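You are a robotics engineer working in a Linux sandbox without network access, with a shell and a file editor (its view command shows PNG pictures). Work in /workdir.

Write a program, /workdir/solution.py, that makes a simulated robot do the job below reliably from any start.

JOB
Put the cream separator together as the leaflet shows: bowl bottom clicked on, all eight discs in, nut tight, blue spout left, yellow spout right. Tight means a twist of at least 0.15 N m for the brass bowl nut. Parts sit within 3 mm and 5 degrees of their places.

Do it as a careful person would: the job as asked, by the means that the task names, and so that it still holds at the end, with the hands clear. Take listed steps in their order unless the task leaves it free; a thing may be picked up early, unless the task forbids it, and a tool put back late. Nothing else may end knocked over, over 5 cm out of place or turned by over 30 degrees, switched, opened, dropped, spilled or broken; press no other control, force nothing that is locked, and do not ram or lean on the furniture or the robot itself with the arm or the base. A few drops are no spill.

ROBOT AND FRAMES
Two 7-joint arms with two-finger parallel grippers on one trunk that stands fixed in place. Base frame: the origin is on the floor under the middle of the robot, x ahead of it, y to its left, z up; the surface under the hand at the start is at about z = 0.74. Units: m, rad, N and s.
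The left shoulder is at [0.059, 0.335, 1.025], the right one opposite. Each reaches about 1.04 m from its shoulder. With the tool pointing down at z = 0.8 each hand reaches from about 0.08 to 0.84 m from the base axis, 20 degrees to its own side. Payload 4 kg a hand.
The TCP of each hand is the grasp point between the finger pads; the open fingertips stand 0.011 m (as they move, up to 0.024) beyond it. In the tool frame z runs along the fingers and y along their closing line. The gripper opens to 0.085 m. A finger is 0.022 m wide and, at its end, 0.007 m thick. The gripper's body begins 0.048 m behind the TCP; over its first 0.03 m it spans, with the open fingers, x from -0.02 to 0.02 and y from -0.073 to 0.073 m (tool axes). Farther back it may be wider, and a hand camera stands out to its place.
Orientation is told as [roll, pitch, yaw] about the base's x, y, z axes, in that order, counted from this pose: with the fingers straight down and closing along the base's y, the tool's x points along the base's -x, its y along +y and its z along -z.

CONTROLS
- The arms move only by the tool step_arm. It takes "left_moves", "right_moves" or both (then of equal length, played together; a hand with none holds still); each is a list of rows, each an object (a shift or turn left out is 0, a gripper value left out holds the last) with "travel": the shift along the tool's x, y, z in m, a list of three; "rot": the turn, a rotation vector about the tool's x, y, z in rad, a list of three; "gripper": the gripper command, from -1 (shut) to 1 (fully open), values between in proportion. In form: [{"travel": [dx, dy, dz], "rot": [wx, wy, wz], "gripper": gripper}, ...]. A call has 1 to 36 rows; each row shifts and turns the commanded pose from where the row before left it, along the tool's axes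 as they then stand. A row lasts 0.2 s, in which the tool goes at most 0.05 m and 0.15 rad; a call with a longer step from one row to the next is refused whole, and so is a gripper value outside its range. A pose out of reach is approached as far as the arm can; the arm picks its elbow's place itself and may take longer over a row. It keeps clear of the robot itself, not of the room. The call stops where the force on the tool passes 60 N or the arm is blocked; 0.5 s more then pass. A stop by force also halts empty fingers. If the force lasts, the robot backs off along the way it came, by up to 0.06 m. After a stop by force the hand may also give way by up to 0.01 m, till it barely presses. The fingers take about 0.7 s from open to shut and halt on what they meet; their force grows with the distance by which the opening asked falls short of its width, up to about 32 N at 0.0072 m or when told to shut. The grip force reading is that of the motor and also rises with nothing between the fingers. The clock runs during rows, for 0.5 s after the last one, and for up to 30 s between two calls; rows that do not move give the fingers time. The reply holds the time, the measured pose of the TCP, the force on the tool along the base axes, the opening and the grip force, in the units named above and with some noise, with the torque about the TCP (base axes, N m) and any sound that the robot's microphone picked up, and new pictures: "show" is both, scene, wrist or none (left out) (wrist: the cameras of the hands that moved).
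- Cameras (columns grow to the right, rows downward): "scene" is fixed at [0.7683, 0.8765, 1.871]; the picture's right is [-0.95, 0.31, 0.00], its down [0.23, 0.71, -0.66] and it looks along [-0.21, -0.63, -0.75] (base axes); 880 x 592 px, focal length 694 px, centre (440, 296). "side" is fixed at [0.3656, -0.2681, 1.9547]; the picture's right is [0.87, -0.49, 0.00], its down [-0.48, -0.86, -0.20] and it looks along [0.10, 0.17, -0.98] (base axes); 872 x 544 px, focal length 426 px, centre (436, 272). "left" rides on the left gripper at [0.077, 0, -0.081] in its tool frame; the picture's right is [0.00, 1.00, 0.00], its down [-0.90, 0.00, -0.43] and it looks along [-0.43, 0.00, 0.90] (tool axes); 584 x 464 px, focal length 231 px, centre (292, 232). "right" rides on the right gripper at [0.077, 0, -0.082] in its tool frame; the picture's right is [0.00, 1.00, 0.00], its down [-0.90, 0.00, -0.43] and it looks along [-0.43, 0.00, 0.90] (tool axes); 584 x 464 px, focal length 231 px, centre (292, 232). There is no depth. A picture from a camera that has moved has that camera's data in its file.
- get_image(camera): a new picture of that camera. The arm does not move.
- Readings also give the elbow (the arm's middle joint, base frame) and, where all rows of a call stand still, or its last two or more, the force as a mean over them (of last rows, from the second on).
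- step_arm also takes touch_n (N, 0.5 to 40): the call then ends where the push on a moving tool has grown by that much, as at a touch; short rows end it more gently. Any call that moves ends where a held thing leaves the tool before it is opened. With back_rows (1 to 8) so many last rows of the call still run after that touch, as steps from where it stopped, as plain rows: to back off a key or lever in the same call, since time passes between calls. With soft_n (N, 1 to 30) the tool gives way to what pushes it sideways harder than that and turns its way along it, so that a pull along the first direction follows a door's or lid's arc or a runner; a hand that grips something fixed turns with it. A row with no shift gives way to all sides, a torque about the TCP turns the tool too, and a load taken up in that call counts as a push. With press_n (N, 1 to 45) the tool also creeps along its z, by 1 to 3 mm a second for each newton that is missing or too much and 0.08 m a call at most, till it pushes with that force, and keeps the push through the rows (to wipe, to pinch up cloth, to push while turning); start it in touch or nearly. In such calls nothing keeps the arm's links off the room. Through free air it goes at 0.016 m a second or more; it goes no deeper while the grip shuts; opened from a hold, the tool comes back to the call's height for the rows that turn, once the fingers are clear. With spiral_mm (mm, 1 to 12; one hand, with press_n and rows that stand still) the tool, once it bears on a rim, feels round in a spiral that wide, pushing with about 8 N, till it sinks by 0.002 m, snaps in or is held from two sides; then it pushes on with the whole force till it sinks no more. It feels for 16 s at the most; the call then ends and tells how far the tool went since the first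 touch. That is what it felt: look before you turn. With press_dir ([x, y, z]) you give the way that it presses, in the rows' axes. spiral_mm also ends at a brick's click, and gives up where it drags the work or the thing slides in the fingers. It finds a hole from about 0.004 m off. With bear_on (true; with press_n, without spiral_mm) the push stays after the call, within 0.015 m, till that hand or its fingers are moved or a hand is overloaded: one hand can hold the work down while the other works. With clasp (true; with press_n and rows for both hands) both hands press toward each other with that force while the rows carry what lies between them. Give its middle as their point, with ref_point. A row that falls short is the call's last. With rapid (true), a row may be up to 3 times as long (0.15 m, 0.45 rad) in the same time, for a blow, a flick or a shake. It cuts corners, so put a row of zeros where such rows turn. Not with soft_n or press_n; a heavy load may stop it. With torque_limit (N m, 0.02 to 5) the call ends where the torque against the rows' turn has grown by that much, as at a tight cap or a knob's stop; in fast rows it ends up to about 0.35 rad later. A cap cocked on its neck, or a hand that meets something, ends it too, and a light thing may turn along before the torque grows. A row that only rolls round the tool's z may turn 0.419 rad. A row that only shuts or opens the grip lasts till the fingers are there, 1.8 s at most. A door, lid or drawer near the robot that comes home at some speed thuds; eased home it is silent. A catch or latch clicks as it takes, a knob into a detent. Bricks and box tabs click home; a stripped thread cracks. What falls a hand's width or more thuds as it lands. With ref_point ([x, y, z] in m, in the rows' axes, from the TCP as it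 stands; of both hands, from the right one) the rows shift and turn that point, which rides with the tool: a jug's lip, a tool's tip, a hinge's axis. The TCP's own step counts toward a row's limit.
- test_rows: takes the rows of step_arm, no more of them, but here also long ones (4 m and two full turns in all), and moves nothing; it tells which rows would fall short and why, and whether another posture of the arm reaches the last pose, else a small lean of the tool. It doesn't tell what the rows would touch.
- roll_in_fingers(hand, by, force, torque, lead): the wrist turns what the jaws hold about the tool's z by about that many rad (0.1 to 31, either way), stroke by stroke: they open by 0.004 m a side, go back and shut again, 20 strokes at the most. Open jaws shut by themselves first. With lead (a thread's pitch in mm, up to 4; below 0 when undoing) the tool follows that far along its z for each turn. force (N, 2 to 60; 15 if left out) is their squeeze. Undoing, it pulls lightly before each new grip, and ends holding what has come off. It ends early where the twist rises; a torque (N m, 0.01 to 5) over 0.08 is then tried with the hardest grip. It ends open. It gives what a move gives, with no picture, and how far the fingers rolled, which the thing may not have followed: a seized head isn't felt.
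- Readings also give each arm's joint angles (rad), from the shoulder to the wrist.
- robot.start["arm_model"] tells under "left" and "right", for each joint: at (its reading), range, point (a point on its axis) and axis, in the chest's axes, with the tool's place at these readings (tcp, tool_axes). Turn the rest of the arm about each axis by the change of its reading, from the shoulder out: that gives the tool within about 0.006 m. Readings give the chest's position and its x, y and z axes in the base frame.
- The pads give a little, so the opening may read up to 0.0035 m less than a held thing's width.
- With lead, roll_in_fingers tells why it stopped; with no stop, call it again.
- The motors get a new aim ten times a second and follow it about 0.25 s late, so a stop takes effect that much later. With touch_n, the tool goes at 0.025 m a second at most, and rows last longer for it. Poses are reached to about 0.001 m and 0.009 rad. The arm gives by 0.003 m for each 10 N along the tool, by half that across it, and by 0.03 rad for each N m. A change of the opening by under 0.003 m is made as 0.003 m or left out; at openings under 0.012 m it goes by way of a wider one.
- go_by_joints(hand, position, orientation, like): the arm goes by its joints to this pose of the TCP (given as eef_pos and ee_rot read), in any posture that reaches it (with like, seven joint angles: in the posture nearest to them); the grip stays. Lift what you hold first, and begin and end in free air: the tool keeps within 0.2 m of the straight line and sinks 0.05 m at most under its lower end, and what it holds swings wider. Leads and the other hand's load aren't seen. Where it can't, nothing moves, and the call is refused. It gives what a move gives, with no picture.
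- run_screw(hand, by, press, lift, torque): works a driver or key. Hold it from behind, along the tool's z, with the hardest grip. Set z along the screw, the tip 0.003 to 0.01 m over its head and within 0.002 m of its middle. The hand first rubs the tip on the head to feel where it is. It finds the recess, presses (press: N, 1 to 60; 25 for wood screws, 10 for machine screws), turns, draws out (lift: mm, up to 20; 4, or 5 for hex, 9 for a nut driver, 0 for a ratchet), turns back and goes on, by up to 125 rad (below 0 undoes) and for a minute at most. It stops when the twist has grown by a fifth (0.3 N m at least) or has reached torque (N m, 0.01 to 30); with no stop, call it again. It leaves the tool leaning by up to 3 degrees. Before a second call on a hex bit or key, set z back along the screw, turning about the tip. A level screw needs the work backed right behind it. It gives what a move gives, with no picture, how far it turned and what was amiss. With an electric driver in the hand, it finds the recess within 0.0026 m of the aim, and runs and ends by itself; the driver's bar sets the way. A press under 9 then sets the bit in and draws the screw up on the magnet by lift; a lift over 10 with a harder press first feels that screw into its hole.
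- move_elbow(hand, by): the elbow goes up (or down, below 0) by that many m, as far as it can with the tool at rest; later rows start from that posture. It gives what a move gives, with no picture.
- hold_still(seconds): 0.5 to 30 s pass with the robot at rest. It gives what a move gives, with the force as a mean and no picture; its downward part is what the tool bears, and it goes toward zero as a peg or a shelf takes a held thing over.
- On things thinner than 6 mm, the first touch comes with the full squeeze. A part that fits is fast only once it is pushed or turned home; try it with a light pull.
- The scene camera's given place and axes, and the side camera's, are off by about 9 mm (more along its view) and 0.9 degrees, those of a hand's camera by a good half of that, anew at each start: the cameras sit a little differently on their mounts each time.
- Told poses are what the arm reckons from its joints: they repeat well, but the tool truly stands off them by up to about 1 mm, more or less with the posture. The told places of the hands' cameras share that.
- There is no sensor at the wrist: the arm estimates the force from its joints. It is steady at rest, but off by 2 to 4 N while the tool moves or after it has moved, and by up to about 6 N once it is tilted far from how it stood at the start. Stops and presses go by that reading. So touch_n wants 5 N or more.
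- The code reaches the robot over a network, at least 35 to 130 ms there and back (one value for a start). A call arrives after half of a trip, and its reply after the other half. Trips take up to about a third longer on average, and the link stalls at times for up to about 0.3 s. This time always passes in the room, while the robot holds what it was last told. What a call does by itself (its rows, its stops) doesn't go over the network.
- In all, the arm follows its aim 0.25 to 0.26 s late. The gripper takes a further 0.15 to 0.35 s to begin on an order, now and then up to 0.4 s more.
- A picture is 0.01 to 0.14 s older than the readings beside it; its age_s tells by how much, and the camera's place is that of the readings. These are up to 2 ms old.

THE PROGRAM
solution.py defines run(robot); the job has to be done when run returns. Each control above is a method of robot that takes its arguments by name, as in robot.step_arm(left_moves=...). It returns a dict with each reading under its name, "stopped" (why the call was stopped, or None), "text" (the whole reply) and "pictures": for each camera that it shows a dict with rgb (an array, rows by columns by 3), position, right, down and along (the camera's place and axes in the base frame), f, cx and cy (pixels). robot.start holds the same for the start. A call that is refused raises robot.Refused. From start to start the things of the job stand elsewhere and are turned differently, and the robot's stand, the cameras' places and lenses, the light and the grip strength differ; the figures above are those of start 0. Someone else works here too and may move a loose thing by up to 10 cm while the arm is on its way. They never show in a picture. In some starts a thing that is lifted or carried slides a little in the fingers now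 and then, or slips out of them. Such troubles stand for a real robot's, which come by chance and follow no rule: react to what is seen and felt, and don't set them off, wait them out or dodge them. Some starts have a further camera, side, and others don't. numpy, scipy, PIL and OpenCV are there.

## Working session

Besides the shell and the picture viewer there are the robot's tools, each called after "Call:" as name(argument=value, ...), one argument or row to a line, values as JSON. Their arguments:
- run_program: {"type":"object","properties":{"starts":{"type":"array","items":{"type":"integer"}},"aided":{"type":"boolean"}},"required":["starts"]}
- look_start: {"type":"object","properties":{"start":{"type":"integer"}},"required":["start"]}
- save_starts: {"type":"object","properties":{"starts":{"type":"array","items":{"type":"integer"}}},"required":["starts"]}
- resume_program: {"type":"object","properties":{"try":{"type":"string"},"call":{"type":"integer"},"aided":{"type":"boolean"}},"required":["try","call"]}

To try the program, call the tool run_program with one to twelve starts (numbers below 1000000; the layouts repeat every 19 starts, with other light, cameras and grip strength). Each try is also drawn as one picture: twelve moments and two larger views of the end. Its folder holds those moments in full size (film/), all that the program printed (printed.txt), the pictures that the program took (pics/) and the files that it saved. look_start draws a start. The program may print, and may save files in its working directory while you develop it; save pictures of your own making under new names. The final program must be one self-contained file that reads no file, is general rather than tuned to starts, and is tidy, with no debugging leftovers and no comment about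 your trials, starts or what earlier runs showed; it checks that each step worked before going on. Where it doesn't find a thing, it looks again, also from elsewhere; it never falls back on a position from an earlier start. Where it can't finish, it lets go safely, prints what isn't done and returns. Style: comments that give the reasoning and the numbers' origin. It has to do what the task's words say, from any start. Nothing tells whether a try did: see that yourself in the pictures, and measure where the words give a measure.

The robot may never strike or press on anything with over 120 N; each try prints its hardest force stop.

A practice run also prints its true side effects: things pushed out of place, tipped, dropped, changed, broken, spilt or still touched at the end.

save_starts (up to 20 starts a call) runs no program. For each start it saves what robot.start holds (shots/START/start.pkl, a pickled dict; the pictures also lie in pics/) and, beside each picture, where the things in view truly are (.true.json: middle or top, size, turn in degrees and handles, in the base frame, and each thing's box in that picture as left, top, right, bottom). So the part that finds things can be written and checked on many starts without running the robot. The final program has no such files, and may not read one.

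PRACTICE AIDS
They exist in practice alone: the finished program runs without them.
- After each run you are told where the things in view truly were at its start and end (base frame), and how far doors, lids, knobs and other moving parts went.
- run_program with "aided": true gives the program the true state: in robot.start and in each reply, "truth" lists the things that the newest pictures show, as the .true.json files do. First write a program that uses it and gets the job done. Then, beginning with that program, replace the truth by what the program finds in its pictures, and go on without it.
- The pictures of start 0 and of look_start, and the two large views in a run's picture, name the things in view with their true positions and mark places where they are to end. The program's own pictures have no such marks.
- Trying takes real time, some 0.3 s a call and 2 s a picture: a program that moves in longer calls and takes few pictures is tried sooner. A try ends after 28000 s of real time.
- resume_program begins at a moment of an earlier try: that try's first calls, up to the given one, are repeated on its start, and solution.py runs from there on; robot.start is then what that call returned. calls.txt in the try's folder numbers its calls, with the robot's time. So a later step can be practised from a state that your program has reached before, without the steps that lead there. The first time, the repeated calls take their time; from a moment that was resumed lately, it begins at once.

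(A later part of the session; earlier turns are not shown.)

```bash
cd /workdir; wc -l src/*.py dev/wrap.py; cat src/1_geometry.py src/2_shapes.py
```

```text
  119 src/1_geometry.py
  245 src/2_shapes.py
  180 src/3_vision.py
  132 src/4_search.py
  168 src/5_arms.py
  290 src/6_plans.py
  368 src/7_job.py
   74 dev/wrap.py
 1576 total
"""Put the cream separator together in the order of its leaflet.

The hand cameras find each part by laying the outlines of its measured shape over the pictures.
A small planner picks the hand and the grip, by way of a stop on the table where no one grip
serves both ends. Every part is looked at before it is gripped, in the fingers, and in its seat.

Lengths are in m unless a table says mm. A pose is a 4 x 4 matrix; a part's frame has its origin
in the middle of its foot and z along its axis.
"""
from dataclasses import dataclass, replace
from functools import lru_cache
from itertools import islice, product

import cv2
import numpy as np
from scipy.ndimage import maximum_filter
from scipy.spatial.transform import Rotation

TABLE = 0.74  # height of the table's top, from the job's description
MM = 0.001
DEG = np.pi / 180
UP = np.array([0.0, 0.0, 1.0])


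class Trouble(Exception):
    """A step did not go as expected; the text says what was seen or felt."""


# ---------------------------------------------------------------------------------------------
# Poses
# ---------------------------------------------------------------------------------------------

def norm(v):
    return np.linalg.norm(v, axis=-1)


def unit(v):
    return v / np.maximum(norm(v)[..., None], 1e-12)


def wrap(angle):
    return (angle + np.pi) % (2 * np.pi) - np.pi


def frame(axes=np.eye(3), origin=(0, 0, 0)):
    pose = np.zeros(np.broadcast_shapes(np.shape(axes)[:-2], np.shape(origin)[:-1]) + (4, 4))
    pose[..., :3, :3], pose[..., :3, 3], pose[..., 3, 3] = axes, origin, 1
    return pose


def shift(x=0.0, y=0.0, z=0.0):
    return frame(origin=np.stack(np.broadcast_arrays(x, y, z), -1))


def turn(rotation_vector):
    shape = np.shape(rotation_vector)[:-1]
    axes = Rotation.from_rotvec(np.reshape(rotation_vector, (-1, 3))).as_matrix()
    return frame(axes.reshape(shape + (3, 3)))


def spin(angle):
    return turn(np.multiply.outer(angle, UP))


def pitch(angle):
    return turn(np.multiply.outer(angle, [0.0, 1.0, 0.0]))


def inverse(pose):
    return np.linalg.inv(pose)


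def place(pose):
    return pose[..., :3, 3]


def axis(pose):
    return pose[..., :3, 2]


def moved(pose, points):
    """The points (n by 3) of a frame as seen from outside it, for one pose or an array of them."""
    return points @ np.swapaxes(pose[..., :3, :3], -1, -2) + pose[..., None, :3, 3]


def rotation_vector(pose):
    return Rotation.from_matrix(pose[:3, :3]).as_rotvec()


def swing(a, b):
    """The rotation vector of the shortest turn from direction a to direction b."""
    normal = np.cross(a, b)
    return unit(normal) * np.arctan2(norm(normal), a @ b)


def tilt(pose):
    return np.arccos(np.clip(pose[..., 2, 2], -1, 1))


def heading(pose):
    return np.arctan2(pose[1, 0], pose[0, 0])


def motion(step):
    """The pose for a shift (three numbers) and a rotation vector (three more)."""
    return frame(origin=step[..., :3]) @ turn(step[..., 3:])


def lattice(*ranges):
    """All combinations of the values, one to a row."""
    return np.stack(np.meshgrid(*ranges, indexing="ij"), -1).reshape(-1, len(ranges))


def spread(reach, step):
    """Values a step apart from -reach to reach, 0 among them."""
    count = int(round(reach / step))
    return np.arange(-count, count + 1) * step


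# ---------------------------------------------------------------------------------------------
# Shapes
# ---------------------------------------------------------------------------------------------

class Turned:
    """A solid of revolution, given by the corners (radius, height; mm) of its section."""

    CELL, BORDER = 0.5 * MM, 80 * MM  # of the table of distances

    def __init__(self, corners, pose=np.eye(4)):
        self.pose = pose
        self.corners = np.array(corners) * MM
        self.sides = np.roll(self.corners, -1, 0) - self.corners
        bends = (unit(self.sides) * unit(np.roll(self.sides, 1, 0))).sum(1)
        self.rims = self.corners[(self.corners[:, 0] > 0) & (bends < np.cos(25 * DEG))]
        size = np.round((self.corners.max(0) + [self.BORDER, 2 * self.BORDER]) / self.CELL).astype(int)
        outside = np.ones(size[::-1], np.uint8)
        outline = np.round((self.corners + [0, self.BORDER]) / self.CELL).astype(np.int32)
        cv2.fillPoly(outside, [outline], 0)
        self.distances = cv2.distanceTransform(outside, cv2.DIST_L2, 5) * self.CELL

    def distance(self, points):
        """How far the points are from the solid: 0 inside, and counted only up to BORDER."""
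        rows = (points[..., 2] + self.BORDER) / self.CELL + 0.5
        columns = np.hypot(points[..., 0], points[..., 1]) / self.CELL + 0.5
        return self.distances[np.clip(rows, 0, self.distances.shape[0] - 1).astype(int),
                              np.clip(columns, 0, self.distances.shape[1] - 1).astype(int)]

    def skin(self, gap):
        """Points all over the surface, about a gap apart."""
        rings = [self.ring(*(corner + share * side), gap)[0]
                 for corner, side in zip(self.corners, self.sides) if corner[0] or side[0]
                 for share in np.arange(0, 1, 1 / np.ceil(norm(side) / gap))]
        return np.concatenate(rings)

    @staticmethod
    def ring(radius, height, gap):
        angles = np.linspace(0, 2 * np.pi, int(2 * np.pi * radius / gap) + 3, endpoint=False)
        cos, sin, zero = np.cos(angles), np.sin(angles), np.zeros_like(angles)
        return np.c_[radius * cos, radius * sin, zero + height], np.c_[-sin, cos, zero]

    def lines(self, eye, gap):
        """Points and directions of the lines that an eye may see: the rims and the outlines."""
        found = [self.ring(radius, height, gap) for radius, height in self.rims]
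        for (radius, height), (dr, dz) in zip(self.corners, self.sides):
            if abs(dz) < 4 * MM or not (radius or dr):
                continue
            # The outline of a cone runs where its normal is square to the line of sight.
            cosine = (radius + dr / dz * (eye[2] - height)) / max(np.hypot(*eye[:2]), 1e-6)
            if abs(cosine) >= 1:
                continue
            count = int(np.hypot(dr, dz) / gap) + 1
            shares = (np.arange(count)[:, None] + 0.5) / count
            for angle in np.arctan2(eye[1], eye[0]) + np.arccos(cosine) * np.array([-1, 1]):
                outward = np.array([np.cos(angle), np.sin(angle), 0])
                along = dr * outward + dz * UP
                found.append((radius * outward + height * UP + shares * along,
                              np.tile(unit(along), (count, 1))))
        return [np.concatenate(each) for each in zip(*found)]

    def hides(self, points, eye):
        """Whether the solid lies between each point and the eye: a ray cuts each cone twice."""
        rays = unit(eye - points)
        (r0, z0), (dr, dz) = self.corners.T, self.sides.T
        start, ray = points[:, None], rays[:, None]
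        offset, slope = dz * r0 + dr * (start[..., 2] - z0), dr * ray[..., 2]
        a = dz ** 2 * (ray[..., :2] ** 2).sum(-1) - slope ** 2
        b = dz ** 2 * (ray[..., :2] * start[..., :2]).sum(-1) - slope * offset
        c = dz ** 2 * (start[..., :2] ** 2).sum(-1) - offset ** 2
        root = np.sqrt(np.maximum(b * b - a * c, 0))
        hidden = np.zeros(len(points), bool)
        for far in (-b + root, -b - root):
            far = far / np.where(a == 0, 1e-30, a)
            cut = start + far[..., None] * ray
            r, z = np.hypot(cut[..., 0], cut[..., 1]) - r0, cut[..., 2] - z0
            share = (r * dr + z * dz) / (dr ** 2 + dz ** 2)
            on_side = (abs(share - 0.5) < 0.5) & (np.hypot(r - share * dr, z - share * dz) < 1e-5)
            hidden |= (on_side & (far > 0.3 * MM) & (far < norm(eye - points)[:, None])).any(1)
        return hidden


class Block:
    """A box of a size (mm) round the origin of its pose."""

    def __init__(self, size, pose):
        self.pose = pose
        self.half = np.array(size) * MM / 2

    def distance(self, points):
        return norm(np.maximum(abs(points) - self.half, 0))

    def skin(self, gap):
        shares = lattice(*[np.linspace(-1, 1, int(2 * half / gap) + 2) for half in self.half])
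        return shares[abs(shares).max(1) == 1] * self.half

    def lines(self, eye, gap):
        shares = lattice(*[np.linspace(-1, 1, int(2 * half / gap) + 2) for half in self.half])
        shares = shares[(abs(shares) == 1).sum(1) == 2]
        return shares * self.half, 1.0 * (abs(shares) < 1)

    def hides(self, points, eye):
        rays = eye - points + 1e-12
        ends = (np.array([-1, 1])[:, None, None] * (self.half - 0.1 * MM) - points) / rays
        return np.maximum(ends.min(0).max(1), 0) < np.minimum(ends.max(0).min(1), 1)


@dataclass(eq=False)
class Kind:
    """A sort of thing on the table."""

    name: str
    paint: str
    solids: list
    count: int = 1
    span: float = 0  # degrees of turn about its own axis that have to be told apart

    def __post_init__(self):
        self.skin = np.concatenate([moved(s.pose, s.skin(7 * MM)) for s in self.solids])
        self.height = self.skin[:, 2].max()
        self.middle = UP * self.height / 2
        self.bound = norm(self.skin - self.middle).max()

    def rests(self):
        """The poses in which it may lie over the table's origin: upright, then on the long sides
        of its section's hull."""
        poses = [shift(z=TABLE)]
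        if isinstance(self.solids[-1], Turned):
            half = self.solids[-1].corners
            hull = cv2.convexHull(np.vstack([half, half * [-1, 1]]).astype(np.float32))[:, 0]
            for corner, side in zip(hull, np.roll(hull, -1, 0) - hull):
                angle = np.arctan2(side[1], side[0]) % (2 * np.pi)
                pose = pitch(angle) @ shift(-corner[0], 0, -corner[1])
                if 0 < angle < 181 * DEG and norm(side) > 0.5 * self.bound \
                        and moved(pose, self.skin)[:, 2].min() > -MM:
                    poses.append(shift(z=TABLE) @ pose)
        return [shift(*-moved(pose, self.middle[None])[0, :2]) @ pose for pose in poses]


def pipe(start, end):
    """The pipe of a spout, between two points (radius, height; mm) on the part's x side."""
    run = np.subtract(end, start)
    pose = shift(start[0] * MM, 0, start[1] * MM) @ pitch(np.arctan2(*run))
    return Turned([(0, 0), (8.3, 0), (8.3, norm(run)), (0, norm(run))], pose)


# The sections were measured in close pictures of the parts, to about half a millimetre.
BASE = Kind("base", "green", [Turned([
    (0, 0), (70, 0), (70, 7), (62, 7), (58, 56), (54, 60), (45, 60), (45, 63), (43, 66.5), (4, 66.5),
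    (4, 96), (0, 96)])])
BOTTOM = Kind("bowl bottom", "steel", [Turned([
    (4.5, 0), (40, 0), (40, 14), (38, 14), (38, 8), (25, 8), (12, 30), (8, 30), (8, 110), (4.5, 110)])])
RING = Kind("rubber ring", "red", [Turned([(32, 0), (37, 0), (37, 5), (32, 5)])])
DISC = Kind("disc", "steel", [Turned([
    (29, 0), (31, 0), (16, 22), (12.8, 22), (12.8, 26), (8.5, 26), (8.5, 21), (15, 21)])], count=8)
TOP_DISC = Kind("top disc", "white", [Turned([
    (29, 0), (31, 0), (16, 22), (13, 22), (13, 36), (8.5, 36), (8.5, 21), (15, 21)])])
HOOD = Kind("hood", "steel", [Turned([
    (35, 0), (37, 0), (37, 50), (17, 79), (17, 88), (8.5, 88), (8.5, 82), (15, 79), (35, 50)])])
NUT = Kind("nut", "yellow", [Turned([(8.5, 0), (14.7, 0), (14.7, 10), (8.5, 10)])])
BLUE = Kind("blue spout", "blue", [pipe((57, 82.5), (111.5, 72)), Turned([
    (46, 0), (49, 0), (49, 68), (58, 68), (58, 92), (55, 92), (55, 71), (30, 71), (30, 89), (27, 89),
    (27, 68), (46, 68)])], span=360)
YELLOW = Kind("yellow spout", "yellow", [pipe((57, 22), (111.5, 12.5)), Turned([
    (52, 0), (54.5, 0), (54.5, 6), (58, 6), (58, 32), (55, 32), (55, 9), (21, 19), (21, 16), (52, 6)])],
    span=360)
CHAMBER = Kind("float chamber", "white", [Turned([
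    (52, 0), (54.5, 0), (54.5, 6), (58, 6), (58, 40), (55, 40), (55, 12), (28.5, 12), (28.5, 21.5),
    (26, 21.5), (26, 12), (3.5, 12), (3.5, 6), (52, 6)])])
FLOAT = Kind("float", "red", [Turned([(0, 0), (24.5, 0), (24.5, 10), (7.8, 11), (7.8, 20.5), (0, 20.5)])])
TANK = Kind("tank", "steel", [Turned([
    (52, 0), (54.5, 0), (54.5, 6), (58, 6), (68, 34), (69.5, 63.5), (71.5, 63.5), (71.5, 65.5),
    (67.5, 65.5), (66.5, 34), (56, 9), (11.5, 9), (11.5, 27), (6.5, 27), (6.5, 9), (0, 9), (0, 6),
    (52, 6)])])
PLUG = Kind("plug", "black", [Turned([
    (0, 0), (4.5, 0), (5.8, 2), (5.8, 61.5), (10.8, 61.5), (10.8, 79.5), (0, 79.5)])])
STAND = Kind("wooden stand", "wood", [Block((57, 57, 26), shift(z=13 * MM))], span=90)
REST = Kind("wooden rest", "wood", [Block((8, 60, 10), shift(x * MM, 0, 5 * MM)) for x in (-25, 25)]
            + [Block((42, 8, 4), shift(z=2 * MM))], span=180)
LEAFLET = Kind("leaflet", "white", [Block((297, 420, 2), pitch(-58 * DEG) @ shift(148.5 * MM))],
               span=60)  # it faces the reader


@dataclass(eq=False)
class Thing:
    """One thing, and where it is believed to be."""

    kind: Kind
    pose: np.ndarray
    fitted: bool = False  # whether it sits in its place on the separator
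    propped: bool = False  # whether it leans on something rather than rests on the table

    @property
    def lies(self):
        return 20 * DEG < tilt(self.pose) < 160 * DEG

    @property
    def aimed(self):
        """Whether a turn about the vertical changes how it looks."""
        return self.kind.span > 0 or self.lies

    @property
    def middle(self):
        return moved(self.pose, self.kind.middle[None])[0]

    @property
    def skin(self):
        return moved(self.pose, self.kind.skin)

    def footprint(self):
        return cv2.convexHull(self.skin[:, :2].astype(np.float32))

    def overlaps(self, other):
        """Whether the two claim the same spot of the table. Things may lie on the wooden ones."""
        if (self.kind.paint == "wood") != (other.kind.paint == "wood"):
            return False
        if norm(self.middle - other.middle) > self.kind.bound + other.kind.bound:
            return False
        prints = [thing.footprint() / MM for thing in (self, other)]
        return cv2.intersectConvexConvex(*prints)[0] > 0.35 * min(map(cv2.contourArea, prints))

    def solids(self):
        return [(solid, self.pose @ solid.pose) for solid in self.kind.solids]

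    def distance(self, points):
        return np.min([solid.distance(moved(inverse(pose), points))
                       for solid, pose in self.solids()], 0)

    def hides(self, points, eye):
        hidden = np.zeros(len(points), bool)
        rays = unit(eye - points)
        near = norm(np.cross(self.middle - points, rays)) < self.kind.bound
        for solid, pose in self.solids() if near.any() else ():
            local = moved(inverse(pose), np.vstack([points[near], eye]))
            hidden[near] |= solid.hides(local[:-1], local[-1])
        return hidden

    def lines(self, eye, gap):
        """Points and directions along the thing's edges and outlines, hidden ones among them."""
        found = []
        for solid, pose in self.solids():
            points, directions = solid.lines(moved(inverse(pose), eye[None])[0], gap)
            found.append((moved(pose, points), directions @ pose[:3, :3].T))
        return [np.concatenate(each) for each in zip(*found)]
```

```bash
cd /workdir; cat src/3_vision.py src/4_search.py
```

```text
# ---------------------------------------------------------------------------------------------
# Seeing
# ---------------------------------------------------------------------------------------------

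FEW = 20  # points added to each count, which discounts the fit of what is barely in view


def finger_reach(opening):
    """How far the fingertips stand beyond the TCP. They swing on links 57 mm long."""
    return (24.3 - 57.15) * MM + np.sqrt((57.15 * MM) ** 2 - (opening / 2 - 5 * MM) ** 2)


def finger_pieces(opening):
    """The convex pieces of the gripper: half their width along x, and their section in y and z."""
    gap, tip = opening / 2 / MM, finger_reach(opening) / MM
    pad = [(gap, tip), (gap + 7, tip), (gap + 13, tip - 38), (gap, tip - 38)]
    heel = [(gap + 2, tip - 38), (gap + 14, tip - 36), (gap + 31, tip - 47), (gap + 29, tip - 56),
            (gap + 2, tip - 48)]
    inner_link = [(gap + 2, tip - 43), (gap + 12, tip - 39), (20, -72), (7, -72)]
    outer_link = [(gap + 32, tip - 48), (gap + 20, tip - 48), (30, -72), (gap + 26, -72)]
    palm = [(0, -60), (25, -60), (38, -72), (0, -72)]
    return [(half * MM, np.array(section) * [side * MM, MM]) for side in (-1, 1) for half, section
            in ((11, pad), (14, heel), (20, inner_link), (14, outer_link), (27, palm))]


def ramp(value, none, full):
    return np.clip((value - none) / (full - none), 0, 1)


def paints(red, blue, light):
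    """How well colours fit each paint, from 0 to 1.

    The arguments are the logarithms of red to green, blue to green and brightness, less the same
    of the brown table top; that takes out the camera's cast and the light. The ramps lie between
    the ranges that were measured on the things and on the top.
    """
    grey = ramp(blue - red, 0.1, 0.22) * ramp(red, -0.45, -0.3)
    return {"table": ramp(np.hypot(red, blue), 0.12, 0.07) * ramp(abs(light), 0.9, 0.6),
            "steel": grey * ramp(light, -1.1, -0.7),
            "white": grey * ramp(light, 0.1, 0.55),
            "red": ramp(red, 0.12, 0.3) * ramp(blue, -0.5, -0.3),
            "blue": ramp(blue, 0.3, 0.45) * ramp(red, -0.25, -0.4),
            "yellow": ramp(blue, -0.1, -0.25) * ramp(red, 0.25, 0.12),
            "green": ramp(red, -0.3, -0.5) * ramp(blue, 0.3, 0.15),
            "wood": ramp(light, 0.15, 0.4) * ramp(blue, 0.12, 0.04) * ramp(red, 0.15, 0.05),
            "black": ramp(light, -0.4, -0.9) * ramp(red, -0.45, -0.3)}


class View:
    """A picture of a hand's camera, made ready for finding things."""

    def __init__(self, picture, hand):
        axes = np.c_[picture["right"], picture["down"], picture["along"]]
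        self.told = frame(Rotation.from_matrix(axes).as_matrix(), picture["position"])
        if hand.camera is None:
            hand.camera = inverse(hand.pose) @ self.told
        self.hand, self.tool, self.opening = hand, self.told @ inverse(hand.camera), hand.opening
        self.focal = picture["f"]
        self.centre = np.array([picture["cx"], picture["cy"]]) - 0.5  # counted in pixels' middles
        self.size = np.array(picture["rgb"].shape[1::-1])

        self.image = cv2.GaussianBlur(picture["rgb"].astype(np.float32), (0, 0), 0.7)
        slopes = [cv2.Sobel(self.image, cv2.CV_32F, *way, scale=1 / 8) for way in ((1, 0), (0, 1))]
        gradient = slopes[0] + 1j * slopes[1]
        # The doubled angle of each edge, with a length near 1 where it is distinct.
        self.sharp = ((gradient ** 2).sum(2) / ((abs(gradient) ** 2).sum(2) + 6 ** 2)).astype(np.complex64)
        pair = cv2.GaussianBlur(self.sharp.view(np.float32).reshape(*self.sharp.shape, 2), (0, 0), 2)
        self.soft = pair.view(np.complex64)[..., 0]

        self.mask_fingers()

        logs = np.log(np.dstack([self.image, self.image.mean(2)]) + 6)
        tones = np.dstack([logs[..., 0] - logs[..., 1], logs[..., 2] - logs[..., 1], logs[..., 3]])
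        brown = self.free & (abs(tones[..., :2] - [0.22, -0.21]) < 0.1).all(2)  # the top, in any cast
        if hand.brown is None or brown.mean() > 0.15:
            hand.brown = np.median(tones[brown], 0)
        self.paints = {name: fit.astype(np.float16)
                       for name, fit in paints(*np.moveaxis(tones - hand.brown, 2, 0)).items()}

    def mask_fingers(self):
        """Mark as free what shows the room rather than the gripper or the picture's border."""
        covered = np.zeros(self.sharp.shape, np.uint8)
        for half, section in finger_pieces(self.opening):
            corners = np.array([(x, y, z) for x in (-half, half) for y, z in section])
            pixels, _ = self.project(moved(self.tool, corners))
            cv2.fillConvexPoly(covered, cv2.convexHull(pixels.round().astype(np.int32)), 1)
        self.free = cv2.dilate(covered, np.ones((7, 7))) == 0
        self.free[[0, 1, -2, -1]] = self.free[:, [0, 1, -2, -1]] = False

    @property
    def pose(self):
        return self.told @ self.hand.mount

    @property
    def eye(self):
        return place(self.pose)

    def project(self, points):
        local = (points - self.eye) @ self.pose[:3, :3]
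        depth = np.maximum(local[..., 2], 5 * MM)
        return local[..., :2] / depth[..., None] * self.focal + self.centre, depth

    def read(self, image, pixels):
        index = np.clip(pixels + 0.5, 0, self.size - 1).astype(int)
        return image[index[..., 1], index[..., 0]]

    def lines(self, thing, others=(), gap=4):
        """The thing's visible lines, a point every so many pixels: (points, normals in the picture)."""
        eye = self.eye
        points, directions = thing.lines(eye, gap * norm(thing.middle - eye) / self.focal)
        keep = self.read(self.free, self.project(points)[0])
        for each in (thing, *others):
            keep[keep] = ~each.hides(points[keep], eye)
        points, directions = points[keep], directions[keep]
        along = unit(self.project(points + 0.1 * MM * directions)[0] - self.project(points)[0])
        return points, along[:, ::-1] * [1, -1]

    def agreement(self, pixels, normals, soft=False):
        """For each point, 1 on a distinct edge that runs its way, -1 across one, 0 on none."""
        doubled = np.conj((normals @ [1, 1j]) ** 2).astype(np.complex64)
        return (self.read(self.soft if soft else self.sharp, pixels) * doubled).real

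    def slide(self, points, normals, reach):
        """As edges(), but all points move as one: no line can then be taken for its neighbour."""
        slides = lattice(spread(reach, 1), spread(reach, 1))
        scores = self.agreement(self.project(points)[0] + slides[:, None], normals).sum(1)
        distinct = scores.max() > 0.35 * (len(points) + FEW)
        return normals @ slides[scores.argmax()], np.full(len(points), float(distinct))

    def edges(self, points, normals, reach):
        """How far along each normal (pixels) the nearest distinct edge lies, and its weight."""
        steps = spread(reach + 1, 0.25)
        pixels = (self.project(points)[0][:, None] + steps[:, None] * normals[:, None]).astype(np.float32)
        samples = cv2.remap(self.image, pixels, None, cv2.INTER_CUBIC)
        slope, steps = norm(samples[:, 4:] - samples[:, :-4]), steps[3:-3]
        before, here, after = slope[:, :-2], slope[:, 1:-1], slope[:, 2:]
        merit = (here >= before) * (here > after) * here / (here + 20) * np.exp(-(steps / reach) ** 2)
        best = np.arange(len(points)), merit.argmax(1)
        bend = np.minimum(before[best] - 2 * here[best] + after[best], -1e-6)
        offset = steps[best[1]] + np.clip(0.125 * (before[best] - after[best]) / bend, -0.25, 0.25)
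        return offset, (merit[best] > 0) * here[best] ** 2 / (here[best] ** 2 + 15 ** 2)


def adjust(things, views, freedom, others=(), reaches=(3, 2, 1.5, 1.5), about=None, hand=None):
    """Move the things till their lines lie on the edges in the views (Gauss-Newton).

    freedom says how far a thing may be off, along and about the x, y and z of the frame "about";
    without one, those of the base, at the thing's middle. reaches tell for each round how many
    pixels away an edge is sought. With a hand, the mount of its camera is found too.
    """
    spreads = np.r_[np.tile(freedom, len(things)), [4 * MM] * 3, [0.6 * DEG] * 3] + 1e-9
    if hand is None:
        spreads[-6:] = 1e-9
    total = np.zeros(len(spreads))
    pivots = [frame(origin=thing.middle) if about is None else about for thing in things]
    for reach in reaches:
        matrix, vector = np.diag(spreads ** -2), -total / spreads ** 2
        for (number, thing), view in product(enumerate(things), views):
            points, normals = view.lines(thing, [o for o in others if o is not thing])
            if len(points) < 8:
                continue
            offsets, weights = (view.slide if reach > 3 else view.edges)(points, normals, reach)
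            weights = weights / (1 + (offsets / (0.35 * reach)) ** 2)
            pixels, depths = view.project(points)
            axes, pivot = view.pose[:3, :3], pivots[number]
            sway = (normals * (pixels - view.centre)).sum(1)
            slopes = np.c_[normals * view.focal, -sway] / depths[:, None] @ axes.T
            rows = np.c_[slopes @ pivot[:3, :3], np.cross(points - place(pivot), slopes) @ pivot[:3, :3],
                         -slopes @ axes, -np.cross(points - view.eye, slopes) @ axes]
            index = np.r_[6 * number:6 * number + 6, -6:0]
            matrix[np.ix_(index, index)] += rows.T @ (rows * weights[:, None])
            vector[index] += rows.T @ (weights * offsets)
        step = spreads * np.linalg.solve(matrix * np.outer(spreads, spreads), vector * spreads)
        total += step
        for thing, pivot, own in zip(things, pivots, step.reshape(-1, 6)):
            thing.pose = pivot @ motion(own) @ inverse(pivot) @ thing.pose
        if hand is not None:
            hand.mount = hand.mount @ motion(step[-6:])


# ---------------------------------------------------------------------------------------------
# Finding
# ---------------------------------------------------------------------------------------------

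def match(thing, views, others, motions=np.eye(4)[None], soft=False):
    """Try the thing in each of the motions, leave it where it fits best, and tell how well.

    The fit is about 0.7 for a thing where it is, and under 0.4 where it is not.
    """
    total, count = np.zeros(len(motions)), FEW
    for view in views:
        points, normals = view.lines(thing, others, gap=max(4, thing.kind.bound / (12 * MM)))
        total += view.agreement(view.project(moved(motions, points))[0], normals, soft).sum(1)
        count += len(points)
    thing.pose = motions[total.argmax()] @ thing.pose
    return total.max() / count


def slides(thing, reach, step):
    """Motions over the table, with turns where they show."""
    x, y, arc = lattice(spread(reach, step), spread(reach, step), spread(reach * thing.aimed, step)).T
    return shift(x, y) @ shift(*thing.middle) @ spin(arc / thing.kind.bound) @ shift(*-thing.middle)


def settle(thing, views, others):
    """Fit the thing flat on the table, or propped on something where several views show that."""
    spin_freedom = 5 * DEG * thing.aimed
    adjust([thing], views, [3 * MM, 3 * MM, 0, 0, 0, spin_freedom], others)
    if len(views) > 1:
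        free, rest = Thing(thing.kind, thing.pose), [other for other in others if other is not thing]
        adjust([free], views, [3 * MM, 3 * MM, 5 * MM, 8 * DEG, 8 * DEG, spin_freedom], rest, (3, 3, 2, 1.5))
        better = match(free, views, rest) > match(thing, views, rest) + 0.03
        if thing.propped or (better and (free.skin - thing.skin)[:, 2].max() > 3.5 * MM):
            thing.pose, thing.propped = free.pose, True


def best_views(thing, views, count=5):
    """The views that show the most of the thing, and the largest."""
    def worth(view):
        pixels, depths = view.project(thing.skin[::5])
        return np.mean(view.read(view.free, pixels)) ** 2 / norm(thing.middle - view.eye)

    return [view for view in sorted(views, key=worth, reverse=True)[:count] if worth(view) > 0]


class Colours:
    """The paints that the views agree on in the space over the table, cell by cell."""

    CELL = 6 * MM

    def __init__(self, views):
        # The space spans what the arms reach, up to the top of the highest part.
        ranges = [np.arange(*span, self.CELL) for span in ((0, 0.115), (0.1, 1.15), (-0.9, 0.9))]
        cells = lattice(*ranges)[:, [1, 2, 0]] + TABLE * UP
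        self.shape = [len(each) for each in ranges]
        self.floor = cells.reshape(*self.shape, 3)[0]
        self.sights, self.weight, self.maps = [], 1e-6, {}
        for view in views:
            pixels, depths = view.project(cells)
            weight = (view.read(view.free, pixels) / norm(cells - view.eye) ** 2).astype(np.float32)
            self.sights.append((view, pixels[weight > 0].astype(np.float32), weight))
            self.weight = self.weight + weight

    def paint(self, name):
        if name not in self.maps:
            total = np.zeros_like(self.weight)
            for view, pixels, weight in self.sights:
                total[weight > 0] += view.read(view.paints[name], pixels) * weight[weight > 0]
            self.maps[name] = (total / self.weight).reshape(self.shape)
        return self.maps[name]

    def table(self):
        """The corners of the table's top: the rectangle round the largest brown patch."""
        brown = cv2.morphologyEx(np.uint8(self.paint("table")[0] > 0.6), cv2.MORPH_OPEN, np.ones((3, 3)))
        _, labels, sizes, _ = cv2.connectedComponentsWithStats(brown)
        patch = self.floor[labels == 1 + sizes[1:, cv2.CC_STAT_AREA].argmax(), :2]
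        return cv2.boxPoints(cv2.minAreaRect(patch.astype(np.float32)))

    def vote(self, kind, pose):
        """For each spot, how much of the kind's paint lies on it there, with bare table round it."""
        paint = self.paint(kind.paint)
        cells = np.round((moved(pose, kind.skin) - TABLE * UP) / self.CELL).astype(int)
        cells = cells[cells[:, 2] < len(paint)]
        size = abs(cells[:, :2]).max() + 4
        covered = np.zeros((2 * size + 1, 2 * size + 1), np.uint8)
        covered[cells[:, 0] + size, cells[:, 1] + size] = 1
        halo = np.float32(cv2.dilate(covered, np.ones((7, 7))) - cv2.dilate(covered, np.ones((3, 3))))
        sample = np.random.default_rng(0).permutation(cells)[:150]
        on = sum(np.roll(paint[max(z, 0)], (-x, -y), (0, 1)) for x, y, z in sample) / len(sample)
        return on * (0.2 + cv2.filter2D(self.paint("table")[0], -1, halo / halo.sum()))

    def guesses(self, kind, rest, table):
        """The poses on the table that the colours speak for, the likeliest first."""
        span = 360 if Thing(kind, rest).lies else kind.span
        poses = spin(spread(span / 2, 10) * DEG) @ rest
        votes = np.array([self.vote(kind, pose) for pose in poses])
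        best = votes.max(0)
        peaks = np.argwhere((best == maximum_filter(best, 7)) & (best > 0.08))
        peaks = sorted(map(tuple, peaks), key=lambda cell: -best[cell])
        return [shift(*self.floor[cell][:2]) @ poses[votes[:, cell[0], cell[1]].argmax()]
                for cell in peaks if inside(table, self.floor[cell]) > -20 * MM]


def inside(outline, point):
    """How far the point lies inside the outline; below 0 outside."""
    return cv2.pointPolygonTest(outline, (float(point[0]), float(point[1])), True)


def find(wanted, views, known, table):
    """Search the views for things of the wanted kinds, beside the known ones.

    The colours give guesses and the edges judge them. Each round takes the best ones, which
    leaves fewer false guesses for the next. Things that lie are looked for last.
    """
    colours, wanted, found = Colours(views), list(wanted), []
    for rests, least in ((slice(1), 0.55), (slice(1), 0.5), (slice(None), 0.42)):
        scored = []
        for kind in dict.fromkeys(wanted):
            for rest in kind.rests()[rests]:
                guesses = (Thing(kind, pose) for pose in colours.guesses(kind, rest, table))
                guesses = (guess for guess in guesses if not any(map(guess.overlaps, known + found)))
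                for guess in islice(guesses, 4 + 2 * wanted.count(kind)):
                    seen, step = best_views(guess, views), max(3 * MM, kind.bound / 40)
                    match(guess, seen[:3], known + found, slides(guess, 5 * step, step), soft=True)
                    scored.append((match(guess, seen, known + found, slides(guess, step, step / 3)), guess))
        for score, guess in sorted(scored, key=lambda pair: -pair[0]):
            if score > least and guess.kind in wanted and not any(map(guess.overlaps, known + found)):
                wanted.remove(guess.kind)
                found.append(guess)
    return found
```

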